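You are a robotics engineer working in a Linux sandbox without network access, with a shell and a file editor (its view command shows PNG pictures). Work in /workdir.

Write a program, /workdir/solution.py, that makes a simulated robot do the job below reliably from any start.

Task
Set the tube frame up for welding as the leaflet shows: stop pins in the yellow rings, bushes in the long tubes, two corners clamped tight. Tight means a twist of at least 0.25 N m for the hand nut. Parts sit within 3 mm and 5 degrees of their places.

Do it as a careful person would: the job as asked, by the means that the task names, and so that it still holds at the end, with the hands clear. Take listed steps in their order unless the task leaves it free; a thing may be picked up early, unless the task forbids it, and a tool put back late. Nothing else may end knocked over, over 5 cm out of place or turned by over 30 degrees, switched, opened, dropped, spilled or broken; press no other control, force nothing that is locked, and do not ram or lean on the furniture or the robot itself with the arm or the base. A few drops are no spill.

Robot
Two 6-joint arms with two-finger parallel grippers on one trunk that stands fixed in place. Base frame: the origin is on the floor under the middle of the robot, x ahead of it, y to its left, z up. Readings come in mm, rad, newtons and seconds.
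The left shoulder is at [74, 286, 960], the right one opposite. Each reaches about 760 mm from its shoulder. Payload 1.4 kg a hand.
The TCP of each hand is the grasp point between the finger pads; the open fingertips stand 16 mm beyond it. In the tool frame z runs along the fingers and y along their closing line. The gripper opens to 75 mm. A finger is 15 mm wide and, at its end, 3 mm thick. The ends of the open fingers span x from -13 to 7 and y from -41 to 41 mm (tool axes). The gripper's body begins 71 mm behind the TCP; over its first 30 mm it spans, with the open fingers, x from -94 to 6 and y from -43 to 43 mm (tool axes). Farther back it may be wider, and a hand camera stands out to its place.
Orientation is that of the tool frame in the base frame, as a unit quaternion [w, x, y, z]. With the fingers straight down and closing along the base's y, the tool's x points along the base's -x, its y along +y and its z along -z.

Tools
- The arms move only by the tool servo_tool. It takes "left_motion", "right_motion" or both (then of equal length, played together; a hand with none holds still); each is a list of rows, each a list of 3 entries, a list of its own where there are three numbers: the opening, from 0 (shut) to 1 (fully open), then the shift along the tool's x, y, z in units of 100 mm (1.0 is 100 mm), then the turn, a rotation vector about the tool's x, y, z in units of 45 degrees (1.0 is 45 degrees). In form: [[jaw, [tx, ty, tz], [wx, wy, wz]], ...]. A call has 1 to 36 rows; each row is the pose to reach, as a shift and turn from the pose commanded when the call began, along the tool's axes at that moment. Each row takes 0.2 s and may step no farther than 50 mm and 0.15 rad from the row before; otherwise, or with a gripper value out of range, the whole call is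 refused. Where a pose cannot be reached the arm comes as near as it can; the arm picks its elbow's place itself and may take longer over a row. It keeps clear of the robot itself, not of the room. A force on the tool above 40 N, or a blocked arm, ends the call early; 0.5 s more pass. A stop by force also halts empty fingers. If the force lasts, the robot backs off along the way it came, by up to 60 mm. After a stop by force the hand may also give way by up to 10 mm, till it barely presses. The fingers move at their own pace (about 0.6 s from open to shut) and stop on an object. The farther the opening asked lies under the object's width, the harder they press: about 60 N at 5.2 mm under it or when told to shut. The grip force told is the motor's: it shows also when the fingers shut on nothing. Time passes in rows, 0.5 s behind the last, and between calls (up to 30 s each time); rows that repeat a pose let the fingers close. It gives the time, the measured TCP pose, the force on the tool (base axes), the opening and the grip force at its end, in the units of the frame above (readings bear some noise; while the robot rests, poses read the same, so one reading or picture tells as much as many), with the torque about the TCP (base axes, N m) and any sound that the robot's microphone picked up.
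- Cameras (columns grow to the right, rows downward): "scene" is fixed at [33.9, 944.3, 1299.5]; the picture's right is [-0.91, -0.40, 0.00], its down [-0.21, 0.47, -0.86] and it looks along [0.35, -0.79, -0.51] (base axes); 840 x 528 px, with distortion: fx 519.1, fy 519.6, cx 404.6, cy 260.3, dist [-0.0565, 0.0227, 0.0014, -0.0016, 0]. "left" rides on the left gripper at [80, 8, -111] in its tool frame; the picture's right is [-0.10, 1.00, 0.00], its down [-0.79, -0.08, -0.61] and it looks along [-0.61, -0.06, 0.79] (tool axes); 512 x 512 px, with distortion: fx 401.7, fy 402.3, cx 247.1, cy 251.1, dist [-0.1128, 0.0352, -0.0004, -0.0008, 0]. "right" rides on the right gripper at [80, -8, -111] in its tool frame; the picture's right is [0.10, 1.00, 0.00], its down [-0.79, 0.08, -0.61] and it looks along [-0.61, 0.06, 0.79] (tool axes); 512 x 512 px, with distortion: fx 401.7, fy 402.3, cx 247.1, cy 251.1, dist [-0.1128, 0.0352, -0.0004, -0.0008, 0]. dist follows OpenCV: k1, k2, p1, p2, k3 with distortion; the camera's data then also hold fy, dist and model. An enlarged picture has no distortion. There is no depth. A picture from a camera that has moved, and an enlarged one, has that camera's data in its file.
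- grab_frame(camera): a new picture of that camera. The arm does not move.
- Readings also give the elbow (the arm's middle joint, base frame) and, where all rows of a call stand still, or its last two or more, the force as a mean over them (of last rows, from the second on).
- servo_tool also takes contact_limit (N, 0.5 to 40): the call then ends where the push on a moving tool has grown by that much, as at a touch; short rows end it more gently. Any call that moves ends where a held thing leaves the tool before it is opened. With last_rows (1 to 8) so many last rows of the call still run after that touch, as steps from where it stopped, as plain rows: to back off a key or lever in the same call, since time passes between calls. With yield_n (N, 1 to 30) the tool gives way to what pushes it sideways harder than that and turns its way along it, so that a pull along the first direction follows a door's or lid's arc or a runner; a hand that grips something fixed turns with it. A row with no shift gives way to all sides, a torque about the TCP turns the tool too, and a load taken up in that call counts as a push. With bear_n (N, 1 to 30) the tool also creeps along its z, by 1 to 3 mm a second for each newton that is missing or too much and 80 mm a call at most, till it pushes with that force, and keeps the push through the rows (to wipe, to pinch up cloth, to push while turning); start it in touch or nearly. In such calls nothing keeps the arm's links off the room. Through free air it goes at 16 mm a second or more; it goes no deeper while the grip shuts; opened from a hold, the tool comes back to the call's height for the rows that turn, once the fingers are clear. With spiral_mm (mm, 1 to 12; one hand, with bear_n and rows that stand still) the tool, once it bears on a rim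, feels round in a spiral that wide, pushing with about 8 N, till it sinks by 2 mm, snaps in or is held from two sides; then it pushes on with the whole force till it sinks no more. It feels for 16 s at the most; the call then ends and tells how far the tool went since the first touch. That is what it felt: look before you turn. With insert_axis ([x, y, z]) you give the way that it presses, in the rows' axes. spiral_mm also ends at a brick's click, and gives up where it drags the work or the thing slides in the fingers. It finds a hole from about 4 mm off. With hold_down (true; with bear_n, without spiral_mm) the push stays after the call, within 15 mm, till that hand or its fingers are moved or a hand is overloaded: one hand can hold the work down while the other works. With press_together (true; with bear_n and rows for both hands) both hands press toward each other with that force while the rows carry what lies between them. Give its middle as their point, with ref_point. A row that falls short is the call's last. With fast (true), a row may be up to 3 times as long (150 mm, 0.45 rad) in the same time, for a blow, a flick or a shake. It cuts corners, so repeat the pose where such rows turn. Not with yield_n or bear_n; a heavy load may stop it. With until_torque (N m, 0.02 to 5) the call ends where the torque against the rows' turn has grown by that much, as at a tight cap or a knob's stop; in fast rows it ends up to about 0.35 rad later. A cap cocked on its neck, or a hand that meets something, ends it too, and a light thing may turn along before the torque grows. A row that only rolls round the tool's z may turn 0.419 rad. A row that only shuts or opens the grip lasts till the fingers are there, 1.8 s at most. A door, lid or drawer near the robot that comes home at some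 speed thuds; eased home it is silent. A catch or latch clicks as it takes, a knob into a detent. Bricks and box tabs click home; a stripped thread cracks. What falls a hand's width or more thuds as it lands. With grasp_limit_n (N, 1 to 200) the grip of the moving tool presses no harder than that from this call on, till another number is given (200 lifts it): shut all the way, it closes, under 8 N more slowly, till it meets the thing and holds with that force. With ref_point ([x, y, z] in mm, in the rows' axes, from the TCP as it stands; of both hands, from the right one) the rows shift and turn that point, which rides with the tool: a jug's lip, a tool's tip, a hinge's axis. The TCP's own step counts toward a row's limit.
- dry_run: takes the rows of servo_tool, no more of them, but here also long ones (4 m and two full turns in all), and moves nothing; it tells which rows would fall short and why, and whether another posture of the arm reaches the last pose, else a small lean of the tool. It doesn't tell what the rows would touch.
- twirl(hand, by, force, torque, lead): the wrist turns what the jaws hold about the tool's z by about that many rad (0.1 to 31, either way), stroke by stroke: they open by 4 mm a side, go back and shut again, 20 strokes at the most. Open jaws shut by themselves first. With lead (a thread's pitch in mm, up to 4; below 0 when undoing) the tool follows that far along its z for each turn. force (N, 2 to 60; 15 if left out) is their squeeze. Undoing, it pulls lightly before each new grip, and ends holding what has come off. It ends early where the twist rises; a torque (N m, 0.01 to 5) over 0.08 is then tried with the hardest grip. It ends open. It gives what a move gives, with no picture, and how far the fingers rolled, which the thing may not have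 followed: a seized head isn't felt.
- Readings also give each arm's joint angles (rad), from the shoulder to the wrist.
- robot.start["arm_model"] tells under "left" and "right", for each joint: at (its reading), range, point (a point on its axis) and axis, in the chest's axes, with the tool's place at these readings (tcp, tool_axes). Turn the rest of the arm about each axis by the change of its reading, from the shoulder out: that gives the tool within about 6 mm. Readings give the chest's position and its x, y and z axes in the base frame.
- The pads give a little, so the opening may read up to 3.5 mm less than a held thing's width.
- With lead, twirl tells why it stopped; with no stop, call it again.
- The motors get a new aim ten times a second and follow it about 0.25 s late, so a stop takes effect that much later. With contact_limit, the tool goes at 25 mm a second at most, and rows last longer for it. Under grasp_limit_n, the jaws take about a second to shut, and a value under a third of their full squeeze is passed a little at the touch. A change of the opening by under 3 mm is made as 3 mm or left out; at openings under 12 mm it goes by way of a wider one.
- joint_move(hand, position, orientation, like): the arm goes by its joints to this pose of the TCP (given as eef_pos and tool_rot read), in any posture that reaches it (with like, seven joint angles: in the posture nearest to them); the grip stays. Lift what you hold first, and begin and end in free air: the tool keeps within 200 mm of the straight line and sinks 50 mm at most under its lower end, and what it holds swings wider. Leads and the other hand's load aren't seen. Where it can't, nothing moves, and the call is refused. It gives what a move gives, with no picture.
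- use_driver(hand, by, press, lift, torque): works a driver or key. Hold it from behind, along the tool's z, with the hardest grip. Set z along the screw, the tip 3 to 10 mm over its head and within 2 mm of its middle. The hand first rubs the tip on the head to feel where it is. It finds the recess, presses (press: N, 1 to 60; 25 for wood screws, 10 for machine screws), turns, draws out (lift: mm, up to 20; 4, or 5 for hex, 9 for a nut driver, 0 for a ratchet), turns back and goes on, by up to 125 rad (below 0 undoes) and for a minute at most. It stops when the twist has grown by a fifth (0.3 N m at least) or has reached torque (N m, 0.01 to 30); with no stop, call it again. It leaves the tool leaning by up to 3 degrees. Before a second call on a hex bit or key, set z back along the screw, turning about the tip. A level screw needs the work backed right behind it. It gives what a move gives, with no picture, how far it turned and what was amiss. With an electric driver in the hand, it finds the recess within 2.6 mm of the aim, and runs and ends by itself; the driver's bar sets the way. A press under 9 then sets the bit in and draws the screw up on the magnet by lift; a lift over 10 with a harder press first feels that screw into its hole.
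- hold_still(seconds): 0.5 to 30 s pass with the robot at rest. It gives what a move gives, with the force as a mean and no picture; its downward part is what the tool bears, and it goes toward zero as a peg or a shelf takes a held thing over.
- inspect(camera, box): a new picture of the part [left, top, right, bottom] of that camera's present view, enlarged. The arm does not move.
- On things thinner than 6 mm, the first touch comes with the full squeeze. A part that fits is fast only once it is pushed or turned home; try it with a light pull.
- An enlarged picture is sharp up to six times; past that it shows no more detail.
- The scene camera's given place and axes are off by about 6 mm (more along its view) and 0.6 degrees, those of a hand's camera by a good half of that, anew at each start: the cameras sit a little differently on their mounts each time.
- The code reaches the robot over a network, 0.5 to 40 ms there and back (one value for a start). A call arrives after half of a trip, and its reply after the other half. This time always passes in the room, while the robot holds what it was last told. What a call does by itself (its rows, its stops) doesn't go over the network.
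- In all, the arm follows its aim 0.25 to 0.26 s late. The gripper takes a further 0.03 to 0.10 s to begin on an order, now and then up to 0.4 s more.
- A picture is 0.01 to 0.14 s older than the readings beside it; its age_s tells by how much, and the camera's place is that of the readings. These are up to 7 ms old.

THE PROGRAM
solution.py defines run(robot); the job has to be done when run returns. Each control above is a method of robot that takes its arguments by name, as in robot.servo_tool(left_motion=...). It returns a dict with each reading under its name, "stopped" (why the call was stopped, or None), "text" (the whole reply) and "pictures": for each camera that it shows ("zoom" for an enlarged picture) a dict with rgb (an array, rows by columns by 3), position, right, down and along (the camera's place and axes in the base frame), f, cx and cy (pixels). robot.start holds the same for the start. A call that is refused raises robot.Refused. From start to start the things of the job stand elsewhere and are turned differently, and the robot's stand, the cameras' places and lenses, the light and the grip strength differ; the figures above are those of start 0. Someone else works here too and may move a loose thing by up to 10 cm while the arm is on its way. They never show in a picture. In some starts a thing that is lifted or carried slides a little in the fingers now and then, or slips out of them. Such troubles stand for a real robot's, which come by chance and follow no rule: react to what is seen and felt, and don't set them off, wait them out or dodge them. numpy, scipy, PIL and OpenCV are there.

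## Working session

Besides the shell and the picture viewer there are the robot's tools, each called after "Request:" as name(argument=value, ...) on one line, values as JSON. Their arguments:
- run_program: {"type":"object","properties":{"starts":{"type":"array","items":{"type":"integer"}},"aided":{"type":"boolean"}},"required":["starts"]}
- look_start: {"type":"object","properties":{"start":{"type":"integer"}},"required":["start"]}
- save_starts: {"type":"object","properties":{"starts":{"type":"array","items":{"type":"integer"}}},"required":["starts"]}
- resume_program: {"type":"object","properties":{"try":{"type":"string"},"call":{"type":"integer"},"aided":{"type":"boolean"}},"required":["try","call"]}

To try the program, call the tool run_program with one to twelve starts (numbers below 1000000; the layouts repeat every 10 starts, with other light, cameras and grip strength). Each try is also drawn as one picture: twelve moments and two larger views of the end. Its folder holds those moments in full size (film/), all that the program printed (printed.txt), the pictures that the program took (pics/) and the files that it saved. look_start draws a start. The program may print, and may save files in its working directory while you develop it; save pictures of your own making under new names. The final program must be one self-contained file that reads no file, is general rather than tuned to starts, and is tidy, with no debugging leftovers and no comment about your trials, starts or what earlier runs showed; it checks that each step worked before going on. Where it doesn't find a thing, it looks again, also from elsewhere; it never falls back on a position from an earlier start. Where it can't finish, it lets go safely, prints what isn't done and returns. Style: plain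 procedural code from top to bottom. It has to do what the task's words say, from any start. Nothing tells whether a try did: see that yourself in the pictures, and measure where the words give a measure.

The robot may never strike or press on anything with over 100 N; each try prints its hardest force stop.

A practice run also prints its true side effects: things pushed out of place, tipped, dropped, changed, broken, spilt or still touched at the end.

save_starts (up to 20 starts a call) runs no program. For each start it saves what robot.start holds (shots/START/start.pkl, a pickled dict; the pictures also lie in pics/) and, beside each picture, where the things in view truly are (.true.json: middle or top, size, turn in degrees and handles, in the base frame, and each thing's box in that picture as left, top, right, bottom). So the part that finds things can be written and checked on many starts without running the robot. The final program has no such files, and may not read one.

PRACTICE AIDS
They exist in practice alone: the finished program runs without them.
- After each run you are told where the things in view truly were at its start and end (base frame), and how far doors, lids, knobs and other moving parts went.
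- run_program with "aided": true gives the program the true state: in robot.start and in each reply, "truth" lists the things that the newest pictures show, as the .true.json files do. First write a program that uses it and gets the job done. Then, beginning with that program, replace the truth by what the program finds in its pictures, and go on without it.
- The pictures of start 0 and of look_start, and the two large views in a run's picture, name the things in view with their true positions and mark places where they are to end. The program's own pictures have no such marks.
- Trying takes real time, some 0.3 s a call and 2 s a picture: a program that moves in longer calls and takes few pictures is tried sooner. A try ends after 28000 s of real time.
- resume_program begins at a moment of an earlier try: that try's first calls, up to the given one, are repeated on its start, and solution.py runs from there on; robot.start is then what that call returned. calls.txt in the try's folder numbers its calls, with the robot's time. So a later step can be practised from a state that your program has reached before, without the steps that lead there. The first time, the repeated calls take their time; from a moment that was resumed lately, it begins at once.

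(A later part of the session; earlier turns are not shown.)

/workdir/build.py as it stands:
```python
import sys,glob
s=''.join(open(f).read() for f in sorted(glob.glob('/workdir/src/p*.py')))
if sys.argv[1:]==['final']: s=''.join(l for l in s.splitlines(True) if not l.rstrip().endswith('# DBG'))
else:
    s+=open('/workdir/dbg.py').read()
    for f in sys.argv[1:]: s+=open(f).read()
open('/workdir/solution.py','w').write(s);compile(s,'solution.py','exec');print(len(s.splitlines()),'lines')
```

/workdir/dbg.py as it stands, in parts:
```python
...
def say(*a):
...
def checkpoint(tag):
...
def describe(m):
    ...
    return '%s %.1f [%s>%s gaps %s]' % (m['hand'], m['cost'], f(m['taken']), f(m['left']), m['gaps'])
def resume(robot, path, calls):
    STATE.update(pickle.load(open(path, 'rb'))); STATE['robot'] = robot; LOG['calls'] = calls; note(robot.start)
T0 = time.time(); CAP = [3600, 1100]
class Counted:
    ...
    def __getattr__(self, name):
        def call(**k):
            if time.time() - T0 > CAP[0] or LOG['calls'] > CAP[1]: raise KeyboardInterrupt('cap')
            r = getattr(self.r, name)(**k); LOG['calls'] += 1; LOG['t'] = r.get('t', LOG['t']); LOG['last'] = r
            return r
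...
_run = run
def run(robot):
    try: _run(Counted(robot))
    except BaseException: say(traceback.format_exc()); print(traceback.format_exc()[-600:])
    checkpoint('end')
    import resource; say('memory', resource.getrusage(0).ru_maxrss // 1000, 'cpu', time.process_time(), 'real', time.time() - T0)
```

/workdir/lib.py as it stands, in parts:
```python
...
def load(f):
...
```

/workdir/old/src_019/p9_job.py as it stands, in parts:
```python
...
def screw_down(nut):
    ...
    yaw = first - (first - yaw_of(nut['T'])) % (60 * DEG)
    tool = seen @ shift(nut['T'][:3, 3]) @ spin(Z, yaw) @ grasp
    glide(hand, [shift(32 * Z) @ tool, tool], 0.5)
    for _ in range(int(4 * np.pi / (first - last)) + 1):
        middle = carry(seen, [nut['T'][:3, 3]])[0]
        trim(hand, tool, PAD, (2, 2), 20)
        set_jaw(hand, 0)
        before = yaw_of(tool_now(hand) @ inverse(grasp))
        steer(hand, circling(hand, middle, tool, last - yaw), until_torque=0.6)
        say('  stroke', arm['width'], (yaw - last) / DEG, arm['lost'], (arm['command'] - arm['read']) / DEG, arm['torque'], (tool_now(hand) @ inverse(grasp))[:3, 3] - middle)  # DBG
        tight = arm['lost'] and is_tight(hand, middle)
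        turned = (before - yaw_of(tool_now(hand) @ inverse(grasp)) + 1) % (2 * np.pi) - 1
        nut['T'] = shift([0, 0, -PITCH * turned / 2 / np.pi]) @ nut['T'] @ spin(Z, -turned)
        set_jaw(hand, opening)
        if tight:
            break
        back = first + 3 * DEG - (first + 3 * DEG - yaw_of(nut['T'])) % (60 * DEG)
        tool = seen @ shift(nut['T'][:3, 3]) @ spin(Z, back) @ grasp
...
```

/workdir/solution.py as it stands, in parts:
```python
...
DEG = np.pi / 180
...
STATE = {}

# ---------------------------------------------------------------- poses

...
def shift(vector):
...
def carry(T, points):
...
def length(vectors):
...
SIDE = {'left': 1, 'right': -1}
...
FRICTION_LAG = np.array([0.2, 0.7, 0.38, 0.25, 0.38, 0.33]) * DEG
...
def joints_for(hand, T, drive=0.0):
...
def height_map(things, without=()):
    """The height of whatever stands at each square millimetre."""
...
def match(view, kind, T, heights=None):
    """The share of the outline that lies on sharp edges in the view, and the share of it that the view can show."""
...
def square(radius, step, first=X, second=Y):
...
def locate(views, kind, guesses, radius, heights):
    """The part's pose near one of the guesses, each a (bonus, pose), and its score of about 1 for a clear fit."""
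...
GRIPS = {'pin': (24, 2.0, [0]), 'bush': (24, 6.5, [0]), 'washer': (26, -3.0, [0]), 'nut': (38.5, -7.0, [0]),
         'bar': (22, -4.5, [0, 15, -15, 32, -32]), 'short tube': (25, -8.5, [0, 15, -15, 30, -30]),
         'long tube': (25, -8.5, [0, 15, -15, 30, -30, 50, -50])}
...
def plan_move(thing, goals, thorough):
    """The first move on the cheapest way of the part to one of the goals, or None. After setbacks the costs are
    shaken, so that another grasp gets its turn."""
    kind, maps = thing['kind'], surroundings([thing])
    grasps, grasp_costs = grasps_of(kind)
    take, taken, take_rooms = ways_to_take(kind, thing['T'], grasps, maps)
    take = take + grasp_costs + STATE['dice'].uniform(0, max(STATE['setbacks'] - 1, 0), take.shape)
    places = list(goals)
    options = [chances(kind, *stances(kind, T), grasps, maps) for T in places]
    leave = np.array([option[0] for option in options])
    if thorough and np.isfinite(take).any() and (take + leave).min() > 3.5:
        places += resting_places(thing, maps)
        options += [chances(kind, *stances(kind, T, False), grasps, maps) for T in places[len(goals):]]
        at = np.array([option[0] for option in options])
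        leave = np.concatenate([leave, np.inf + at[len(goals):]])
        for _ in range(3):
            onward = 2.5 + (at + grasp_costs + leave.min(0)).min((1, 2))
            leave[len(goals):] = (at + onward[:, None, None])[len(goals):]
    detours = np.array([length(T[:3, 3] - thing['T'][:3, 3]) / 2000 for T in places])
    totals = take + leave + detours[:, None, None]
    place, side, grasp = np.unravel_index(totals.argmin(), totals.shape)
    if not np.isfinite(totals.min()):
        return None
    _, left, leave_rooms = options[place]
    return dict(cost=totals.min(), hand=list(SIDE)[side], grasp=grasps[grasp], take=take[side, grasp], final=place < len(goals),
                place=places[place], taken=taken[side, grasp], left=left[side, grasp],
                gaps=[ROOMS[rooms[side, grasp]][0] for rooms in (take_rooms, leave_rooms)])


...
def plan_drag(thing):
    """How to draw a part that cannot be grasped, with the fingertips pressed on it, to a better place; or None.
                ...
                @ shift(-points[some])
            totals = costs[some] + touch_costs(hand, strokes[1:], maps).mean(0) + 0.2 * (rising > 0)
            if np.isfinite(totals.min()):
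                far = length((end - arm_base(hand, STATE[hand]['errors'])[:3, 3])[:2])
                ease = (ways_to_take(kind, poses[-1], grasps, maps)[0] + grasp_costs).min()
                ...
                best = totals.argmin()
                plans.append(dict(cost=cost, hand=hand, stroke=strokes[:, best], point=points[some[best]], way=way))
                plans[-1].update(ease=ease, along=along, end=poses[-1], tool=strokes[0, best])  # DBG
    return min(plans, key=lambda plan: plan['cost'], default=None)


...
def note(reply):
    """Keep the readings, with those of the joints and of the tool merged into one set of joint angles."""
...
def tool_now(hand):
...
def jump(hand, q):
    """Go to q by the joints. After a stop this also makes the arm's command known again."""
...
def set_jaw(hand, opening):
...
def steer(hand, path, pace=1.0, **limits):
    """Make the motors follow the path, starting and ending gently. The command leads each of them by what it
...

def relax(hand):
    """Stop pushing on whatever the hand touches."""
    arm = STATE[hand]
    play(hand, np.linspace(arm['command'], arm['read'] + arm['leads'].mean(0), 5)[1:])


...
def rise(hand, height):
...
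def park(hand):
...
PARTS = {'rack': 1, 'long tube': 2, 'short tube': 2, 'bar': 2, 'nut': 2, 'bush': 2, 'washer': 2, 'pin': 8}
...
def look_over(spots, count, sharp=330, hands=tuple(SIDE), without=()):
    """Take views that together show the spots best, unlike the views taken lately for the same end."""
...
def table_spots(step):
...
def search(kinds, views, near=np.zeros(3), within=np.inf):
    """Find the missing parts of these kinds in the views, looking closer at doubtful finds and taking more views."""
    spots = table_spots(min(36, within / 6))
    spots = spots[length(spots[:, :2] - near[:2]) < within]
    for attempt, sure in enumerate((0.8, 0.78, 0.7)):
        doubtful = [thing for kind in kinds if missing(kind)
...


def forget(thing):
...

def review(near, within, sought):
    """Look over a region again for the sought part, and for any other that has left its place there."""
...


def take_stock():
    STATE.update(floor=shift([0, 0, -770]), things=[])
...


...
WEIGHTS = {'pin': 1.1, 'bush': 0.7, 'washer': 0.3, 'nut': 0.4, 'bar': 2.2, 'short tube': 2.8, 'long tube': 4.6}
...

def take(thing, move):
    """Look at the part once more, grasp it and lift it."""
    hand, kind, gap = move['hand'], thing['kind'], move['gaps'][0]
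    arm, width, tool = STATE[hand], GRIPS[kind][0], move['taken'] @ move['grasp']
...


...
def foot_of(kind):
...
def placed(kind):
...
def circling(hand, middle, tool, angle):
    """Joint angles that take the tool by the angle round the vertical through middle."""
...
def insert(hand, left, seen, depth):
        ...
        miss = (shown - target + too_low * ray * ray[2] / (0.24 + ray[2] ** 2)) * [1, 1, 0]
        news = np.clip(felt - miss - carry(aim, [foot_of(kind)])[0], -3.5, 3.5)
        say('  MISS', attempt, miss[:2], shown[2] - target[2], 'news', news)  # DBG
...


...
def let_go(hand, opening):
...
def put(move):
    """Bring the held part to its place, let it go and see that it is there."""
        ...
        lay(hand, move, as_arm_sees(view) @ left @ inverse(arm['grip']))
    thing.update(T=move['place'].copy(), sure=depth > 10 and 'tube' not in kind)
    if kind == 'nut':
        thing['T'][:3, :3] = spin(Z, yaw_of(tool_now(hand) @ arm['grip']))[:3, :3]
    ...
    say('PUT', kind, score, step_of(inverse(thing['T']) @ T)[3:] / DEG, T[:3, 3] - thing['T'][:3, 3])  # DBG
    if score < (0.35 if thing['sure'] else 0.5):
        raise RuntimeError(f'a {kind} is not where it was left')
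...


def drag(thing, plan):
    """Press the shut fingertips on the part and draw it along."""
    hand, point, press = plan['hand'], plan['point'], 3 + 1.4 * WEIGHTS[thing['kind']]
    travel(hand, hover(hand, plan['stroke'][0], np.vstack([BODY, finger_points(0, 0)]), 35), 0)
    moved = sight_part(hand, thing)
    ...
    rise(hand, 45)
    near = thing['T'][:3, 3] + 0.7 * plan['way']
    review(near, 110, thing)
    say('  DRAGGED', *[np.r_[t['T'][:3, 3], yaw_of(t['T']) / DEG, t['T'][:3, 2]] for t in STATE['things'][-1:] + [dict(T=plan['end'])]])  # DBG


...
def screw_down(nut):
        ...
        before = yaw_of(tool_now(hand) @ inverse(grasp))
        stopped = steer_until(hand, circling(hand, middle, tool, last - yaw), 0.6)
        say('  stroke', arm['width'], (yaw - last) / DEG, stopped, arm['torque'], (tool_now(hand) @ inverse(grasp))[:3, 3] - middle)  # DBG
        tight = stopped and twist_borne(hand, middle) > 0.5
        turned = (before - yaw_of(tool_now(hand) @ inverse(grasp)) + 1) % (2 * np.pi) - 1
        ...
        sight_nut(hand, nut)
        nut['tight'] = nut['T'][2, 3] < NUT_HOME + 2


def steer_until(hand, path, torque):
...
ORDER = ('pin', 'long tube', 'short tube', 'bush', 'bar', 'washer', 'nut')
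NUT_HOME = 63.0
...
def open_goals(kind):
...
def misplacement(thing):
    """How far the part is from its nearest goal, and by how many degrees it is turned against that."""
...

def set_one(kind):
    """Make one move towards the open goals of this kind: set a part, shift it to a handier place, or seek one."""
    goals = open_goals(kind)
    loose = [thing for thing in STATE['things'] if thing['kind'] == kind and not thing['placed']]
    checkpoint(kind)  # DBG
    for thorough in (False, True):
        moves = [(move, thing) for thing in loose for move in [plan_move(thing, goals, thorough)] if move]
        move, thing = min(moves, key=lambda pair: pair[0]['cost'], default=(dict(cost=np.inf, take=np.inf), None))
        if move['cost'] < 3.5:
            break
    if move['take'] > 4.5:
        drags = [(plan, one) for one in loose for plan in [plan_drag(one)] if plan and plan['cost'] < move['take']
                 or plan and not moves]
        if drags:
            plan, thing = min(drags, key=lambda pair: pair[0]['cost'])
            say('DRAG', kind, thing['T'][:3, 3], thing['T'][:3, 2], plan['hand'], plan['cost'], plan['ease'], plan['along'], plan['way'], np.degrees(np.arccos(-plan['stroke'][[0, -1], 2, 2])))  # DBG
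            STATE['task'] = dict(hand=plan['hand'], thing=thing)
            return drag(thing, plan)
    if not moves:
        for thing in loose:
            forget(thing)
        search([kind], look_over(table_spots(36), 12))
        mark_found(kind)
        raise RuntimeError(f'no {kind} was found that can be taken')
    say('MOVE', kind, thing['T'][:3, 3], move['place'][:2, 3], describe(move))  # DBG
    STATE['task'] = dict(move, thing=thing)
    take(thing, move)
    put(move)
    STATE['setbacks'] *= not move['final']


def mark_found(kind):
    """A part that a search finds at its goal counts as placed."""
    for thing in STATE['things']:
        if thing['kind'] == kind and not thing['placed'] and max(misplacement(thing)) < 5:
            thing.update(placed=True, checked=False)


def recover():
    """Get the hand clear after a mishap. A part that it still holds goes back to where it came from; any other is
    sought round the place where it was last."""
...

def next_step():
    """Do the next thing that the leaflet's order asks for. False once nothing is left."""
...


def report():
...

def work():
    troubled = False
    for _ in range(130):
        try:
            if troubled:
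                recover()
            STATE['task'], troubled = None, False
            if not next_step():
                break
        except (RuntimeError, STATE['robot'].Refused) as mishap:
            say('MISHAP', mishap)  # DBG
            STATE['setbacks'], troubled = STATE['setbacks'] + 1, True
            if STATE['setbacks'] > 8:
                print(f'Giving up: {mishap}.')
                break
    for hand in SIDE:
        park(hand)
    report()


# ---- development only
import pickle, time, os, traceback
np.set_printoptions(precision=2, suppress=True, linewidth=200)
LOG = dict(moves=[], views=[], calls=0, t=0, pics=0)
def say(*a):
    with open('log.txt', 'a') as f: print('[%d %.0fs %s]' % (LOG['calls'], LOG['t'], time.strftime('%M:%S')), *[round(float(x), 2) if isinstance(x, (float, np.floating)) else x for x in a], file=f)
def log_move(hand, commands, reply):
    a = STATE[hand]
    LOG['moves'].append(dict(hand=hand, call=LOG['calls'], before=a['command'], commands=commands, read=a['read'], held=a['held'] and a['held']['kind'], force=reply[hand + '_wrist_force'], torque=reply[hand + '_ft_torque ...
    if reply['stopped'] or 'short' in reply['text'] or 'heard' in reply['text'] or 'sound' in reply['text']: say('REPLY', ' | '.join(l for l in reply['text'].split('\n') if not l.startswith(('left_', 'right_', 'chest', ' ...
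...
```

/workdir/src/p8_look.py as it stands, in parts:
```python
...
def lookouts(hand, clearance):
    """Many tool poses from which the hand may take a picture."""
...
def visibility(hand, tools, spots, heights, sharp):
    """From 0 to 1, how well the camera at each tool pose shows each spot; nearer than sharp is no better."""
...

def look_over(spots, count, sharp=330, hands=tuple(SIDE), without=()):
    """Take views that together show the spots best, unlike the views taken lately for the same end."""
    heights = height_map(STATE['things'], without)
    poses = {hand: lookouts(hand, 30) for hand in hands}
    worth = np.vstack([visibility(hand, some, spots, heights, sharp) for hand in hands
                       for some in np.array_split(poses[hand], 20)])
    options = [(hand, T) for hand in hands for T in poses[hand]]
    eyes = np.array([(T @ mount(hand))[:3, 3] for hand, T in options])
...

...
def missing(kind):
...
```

```bash
cd /workdir; cat > ed.py <<'E'
def sub(f,a,b):
    f=[g for g in __import__('glob').glob('/workdir/src/'+f+'*.py')][0]
    s=open(f).read(); assert s.count(a)==1,(f,a,s.count(a)); open(f,'w').write(s.replace(a,b))
def cut(f,a,z,b):
    f=[g for g in __import__('glob').glob('/workdir/src/'+f+'*.py')][0]
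    s=open(f).read(); assert s.count(a)==1,(f,a,s.count(a)); i=s.index(a); j=s.index(z,i+1) if z else len(s); open(f,'w').write(s[:i]+b+s[j:])
E
python3 - <<'E'
from ed import *
sub('p9',"news = np.clip(felt - miss - carry(aim, [foot_of(kind)])[0], -3.5, 3.5)","news = np.clip(felt - miss - carry(aim, [foot_of(kind)])[0], [-3.5, -3.5, -0.5], 3.5)")
sub('p9',"    thing.update(T=move['place'].copy(), sure=depth > 10 and 'tube' not in kind)\n","    thing['T'] = move['place'].copy()\n")
sub('p9',"if score < (0.35 if thing['sure'] else 0.5):","if score < 0.45:")
sub('p9',"""        stopped = steer_until(hand, circling(hand, middle, tool, last - yaw), 0.6)
        say('  stroke', arm['width'], (yaw - last) / DEG, stopped,""","""        steer(hand, circling(hand, middle, tool, last - yaw), until_torque=0.6)
        say('  stroke', arm['width'], (yaw - last) / DEG, arm['lost'],""")
sub('p9',"tight = stopped and twist_borne","tight = arm['lost'] and twist_borne")
sub('p9',"    relax(hand)\n    return twist","    relax(hand)\n    arm['lost'] = False\n    return twist")
cut('p9',"        nut['tight'] = nut","# ----------------------------------------------------------------","""        if nut['T'][2, 3] > NUT_HOME + 2:
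            raise RuntimeError('a nut jams above its washer')
        nut['tight'] = True


""")
sub('p9',"""    near = thing['T'][:3, 3] + 0.7 * plan['way']
    review(near, 110, thing)
""","""    thing['T'] = shift(0.7 * plan['way']) @ thing['T']
    review(thing, 110)
""")
cut('p9',"def set_one(kind):","def next_step",'''def set_one(kind):
    """Make one move towards the open goals of this kind: set a part, shift it to a handier place, or seek one.
    Parts that lie on the plate go first, as they may be in the way."""
    loose = [thing for thing in STATE['things'] if thing['kind'] == kind and not thing['placed']]
    loose = [thing for thing in loose if (abs(thing['T'][:2, 3]) < [128, 178]).all()] or loose
    checkpoint(kind)  # DBG
    for thorough in (False, True):
        moves = [move for thing in loose for move in [plan_move(thing, open_goals(kind), thorough)] if move]
        move = min(moves, key=lambda move: move['cost'], default=dict(cost=np.inf, take=np.inf))
        if move['cost'] < 3.5:
            break
    drags = [plan_drag(thing) for thing in loose] if move['take'] > 4.5 else []
    drags = [plan for plan in drags if plan and plan['cost'] < move['take']]
    if drags:
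        STATE['task'] = plan = min(drags, key=lambda plan: plan['cost'])
        STATE['setbacks'] += 1
        say('DRAG', kind, plan['thing']['T'][:3, 3], plan['thing']['T'][:3, 2], plan['hand'], plan['cost'], plan['ease'], plan['along'], plan['way'], np.degrees(np.arccos(-plan['stroke'][[0, -1], 2, 2])))  # DBG
        drag(plan)
    elif moves:
        STATE['task'] = move
        say('MOVE', kind, move['thing']['T'][:3, 3], move['place'][:2, 3], describe(move))  # DBG
        take(move)
        put(move)
        STATE['setbacks'] = 0 if move['final'] else STATE['setbacks']
    else:
        STATE['setbacks'] += 4
        say('SEARCH', kind, [thing['T'][:3, 3] for thing in loose])  # DBG
        for thing in loose:
            forget(thing)
        search([kind], look_over(table_spots(36), 12))
        mark_found(kind)


def mark_found(kind):
    """A part that is found at its goal counts as placed."""
    for thing in STATE['things']:
        if thing['kind'] == kind and not thing['placed'] and max(misplacement(thing)) < 5:
            thing.update(placed=True, checked=False)


def recover():
    """Get the hand clear after a mishap. A part that it still holds goes back to where it came from; any other is
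    sought round the place where it was last."""
    task = STATE['task']
    if not task:
        for hand in SIDE:
            if STATE[hand]['lost']:
                jump(hand, joints_for(hand, shift(30 * Z) @ tool_now(hand)))
        return
    hand, thing = task['hand'], task['thing']
    arm = STATE[hand]
    if arm['held'] and arm['width'] > 10 and not task.get('returning'):
        task['returning'] = True
        rise(hand, 40)
        put(dict(task, place=thing['T'], left=task['taken'], final=False, gaps=task['gaps'][::-1]))
        return
    if arm['held']:
        thing['T'] = shift(tool_now(hand)[:3, 3])
        let_go(hand, arm['width'] + 10)
    else:
        set_jaw(hand, max(arm['jaw'], arm['width'] + 10))
        rise(hand, 45)
    if not thing['placed']:
        review(thing, 150)
        mark_found(thing['kind'])


''')
cut('p9',"def run(robot):",None,'''def work():
    troubled = False
    for step in itertools.count():
        try:
            if troubled:
                recover()
            STATE['task'], troubled = None, False
            if STATE['setbacks'] > 11 or step > 130 or not next_step():
                for hand in SIDE:
                    park(hand)
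                return
        except (RuntimeError, STATE['robot'].Refused) as mishap:
            say('MISHAP', mishap)  # DBG
            STATE['setbacks'], troubled = STATE['setbacks'] + 1, True
            if STATE['setbacks'] > 18:
                print(f'Giving up: {mishap}.')
                return


def run(robot):
    STATE.clear()
    STATE.update(robot=robot, things=[], eyes=[np.zeros(3)], task=None, setbacks=0, rounds=dict.fromkeys(ORDER, 0),
                 dice=np.random.default_rng(0))
    for hand in SIDE:
        STATE[hand] = dict(name=hand, jaw=75, held=None, parked=True, lost=False, leads=np.outer([1, -1], FRICTION_LAG))
    note(robot.start)
    work()
    report()
''')
sub('p9','''def take(thing, move):
    """Look at the part once more, grasp it and lift it."""
    hand, kind, gap = move['hand'], thing['kind'], move['gaps'][0]''','''def take(move):
    """Look at the part once more, grasp it and lift it."""
    hand, thing, kind, gap = move['hand'], move['thing'], move['thing']['kind'], move['gaps'][0]''')
sub('p9','''def drag(thing, plan):
    """Press the shut fingertips on the part and draw it along."""
    hand, point, press = plan['hand'], plan['point'], 3 + 1.4 * WEIGHTS[thing['kind']]
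''','''def drag(plan):
    """Press the shut fingertips on the part and draw it along."""
    hand, thing, point = plan['hand'], plan['thing'], plan['point']
    press = 3 + 1.4 * WEIGHTS[thing['kind']]
''')
sub('p6',"return dict(cost=totals.min(), hand=list(SIDE)[side], grasp=grasps[grasp], take=take[side, grasp], final=place < len(goals),\n                place=places[place], taken","return dict(thing=thing, cost=totals.min(), take=take[side, grasp], hand=list(SIDE)[side], grasp=grasps[grasp],\n                final=place < len(goals), place=places[place], taken")
sub('p6',"dict(cost=cost, hand=hand, stroke=strokes[:, best], point=points[some[best]], way=way))","dict(thing=thing, cost=cost, hand=hand, stroke=strokes[:, best], way=way,\n                                  point=points[some[best]]))")
cut('p8',"def review(","def take_stock",'''def review(sought, within):
    """Look over the region round the sought part's last place for it, and for any other that has left its place.
    It is taken to be still there only if that place is its goal."""
    near, kinds = sought['T'][:3, 3], set()
    spots, at_goal = table_spots(within / 6), misplacement(sought)[0] < 0.1
    spots = near + square(10, 10) if at_goal else spots[length(spots[:, :2] - near[:2]) < within]
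    views = look_over(spots, 3, 240, without=[sought])
    for thing in [thing for thing in STATE['things'] if thing['kind'] in GRIPS and not thing['placed']]:
        kind, T, heights = thing['kind'], thing['T'], height_map(STATE['things'], [thing, sought])
        close = [view for view in views if length(view['camera'][:3, 3] - T[:3, 3]) < 380
                 and match(view, kind, T, heights)[1] > 0.5]
        gone = bool(close) and locate(close, kind, [(0, T)], 6, heights)[0] < 0.42
        if gone or thing is sought and not at_goal:
            say('GONE', kind, T[:3, 3], gone)  # DBG
            forget(thing)
            kinds.add(kind)
    search([kind for kind in PARTS if kind in kinds], views, near, within + 60 * (len(kinds) > 1))


''')
sub('p8',"""    spots = spots[length(spots[:, :2] - near[:2]) < within]
    for attempt""","""    spots = spots[length(spots[:, :2] - near[:2]) < within]
    for attempt""")
E
sed -i "s/^T0 = time.time(); CAP = .*/T0 = time.time(); CAP = [5400, 1500]/" dbg.py
python3 - <<'E'
import re
s=open('/workdir/dbg.py').read()
s=s.replace("def resume(robot, path, calls):\n    STATE.update(pickle.load(open(path, 'rb'))); STATE['robot'] = robot;","def resume(robot, path, calls):\n    STATE.update(pickle.load(open(path, 'rb'))); STATE['robot'] = robot;")
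open('/workdir/dbg.py','w').write(s)
E
cat > lint.py <<'E'
import ast,builtins,sys,symtable
src=open('/workdir/solution.py').read(); top=symtable.symtable(src,'s','exec'); G={s.get_name() for s in top.get_symbols() if s.is_assigned() or s.is_imported() or s.is_namespace()}; used=set()
def walk(t):
    for s in t.get_symbols():
        if s.is_referenced() and (s.is_global() or t is top):
            used.add(s.get_name())
            if s.get_name() not in G and not hasattr(builtins,s.get_name()): print('undefined',s.get_name(),'in',t.get_name())
    for c in t.get_children(): walk(c)
walk(top); print('unused',G-used)
E
python3 build.py; python3 lint.py
```

```text
1981 lines
unused {'_', 'os', 'resume'}
```

```bash
cd /workdir; python3 - <<'E'
from ed import *
cut('p8',"def review(","def take_stock",'''def review(sought, within):
    """Look over the region round the sought part's last place for it, and for any other that has left its place.
    If that place is its goal, it may well be there after all."""
    near, kinds = sought['T'][:3, 3], set()
    spots = near + square(10, 10)
    if misplacement(sought)[0] > 0.1:
        forget(sought)
        spots, kinds = table_spots(within / 6), {sought['kind']}
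    views = look_over(spots[length(spots[:, :2] - near[:2]) < within], 3, 240, [sought])
    for thing in [thing for thing in STATE['things'] if thing['kind'] in GRIPS and not thing['placed']]:
        kind, T, heights = thing['kind'], thing['T'], height_map(STATE['things'], [thing])
        close = [view for view in views if length(view['camera'][:3, 3] - T[:3, 3]) < 380
                 and match(view, kind, T, heights)[1] > 0.5]
        if close and locate(close, kind, [(0, T)], 6, heights)[0] < 0.42:
            say('GONE', kind, T[:3, 3])  # DBG
            forget(thing)
            kinds.add(kind)
    search([kind for kind in PARTS if kind in kinds], views, near, within + 60 * (len(kinds) > 1))
    say('REVIEWED', len(views), {kind: missing(kind) for kind in kinds}, [(t['kind'], round(t['score'], 2), t['T'][:3, 3].round(), t['T'][:3, 2].round(2)) for t in STATE['things'][-1:]])  # DBG


''')
sub('p8',"def look_over(spots, count, sharp=330, hands=tuple(SIDE), without=()):","def look_over(spots, count, sharp=330, without=()):")
sub('p8',"""    poses = {hand: lookouts(hand, 30) for hand in hands}
    worth = np.vstack([visibility(hand, some, spots, heights, sharp) for hand in hands
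                       for some in np.array_split(poses[hand], 20)])
    options = [(hand, T) for hand in hands for T in poses[hand]]""","""    poses = {hand: lookouts(hand, 30) for hand in SIDE}
    worth = np.vstack([visibility(hand, some, spots, heights, sharp) for hand in SIDE
                       for some in np.array_split(poses[hand], 20)])
    options = [(hand, T) for hand in SIDE for T in poses[hand]]""")
s=open('dbg.py').read()
s=s.replace("if time.time() - T0 > CAP[0] or","if os.path.exists('/workdir/STOP') or os.path.exists('STOP') or time.time() - T0 > CAP[0] or")
open('dbg.py','w').write(s)
E
python3 build.py; python3 lint.py; rm -f STOP
```

```text
1983 lines
unused {'_', 'resume'}
```

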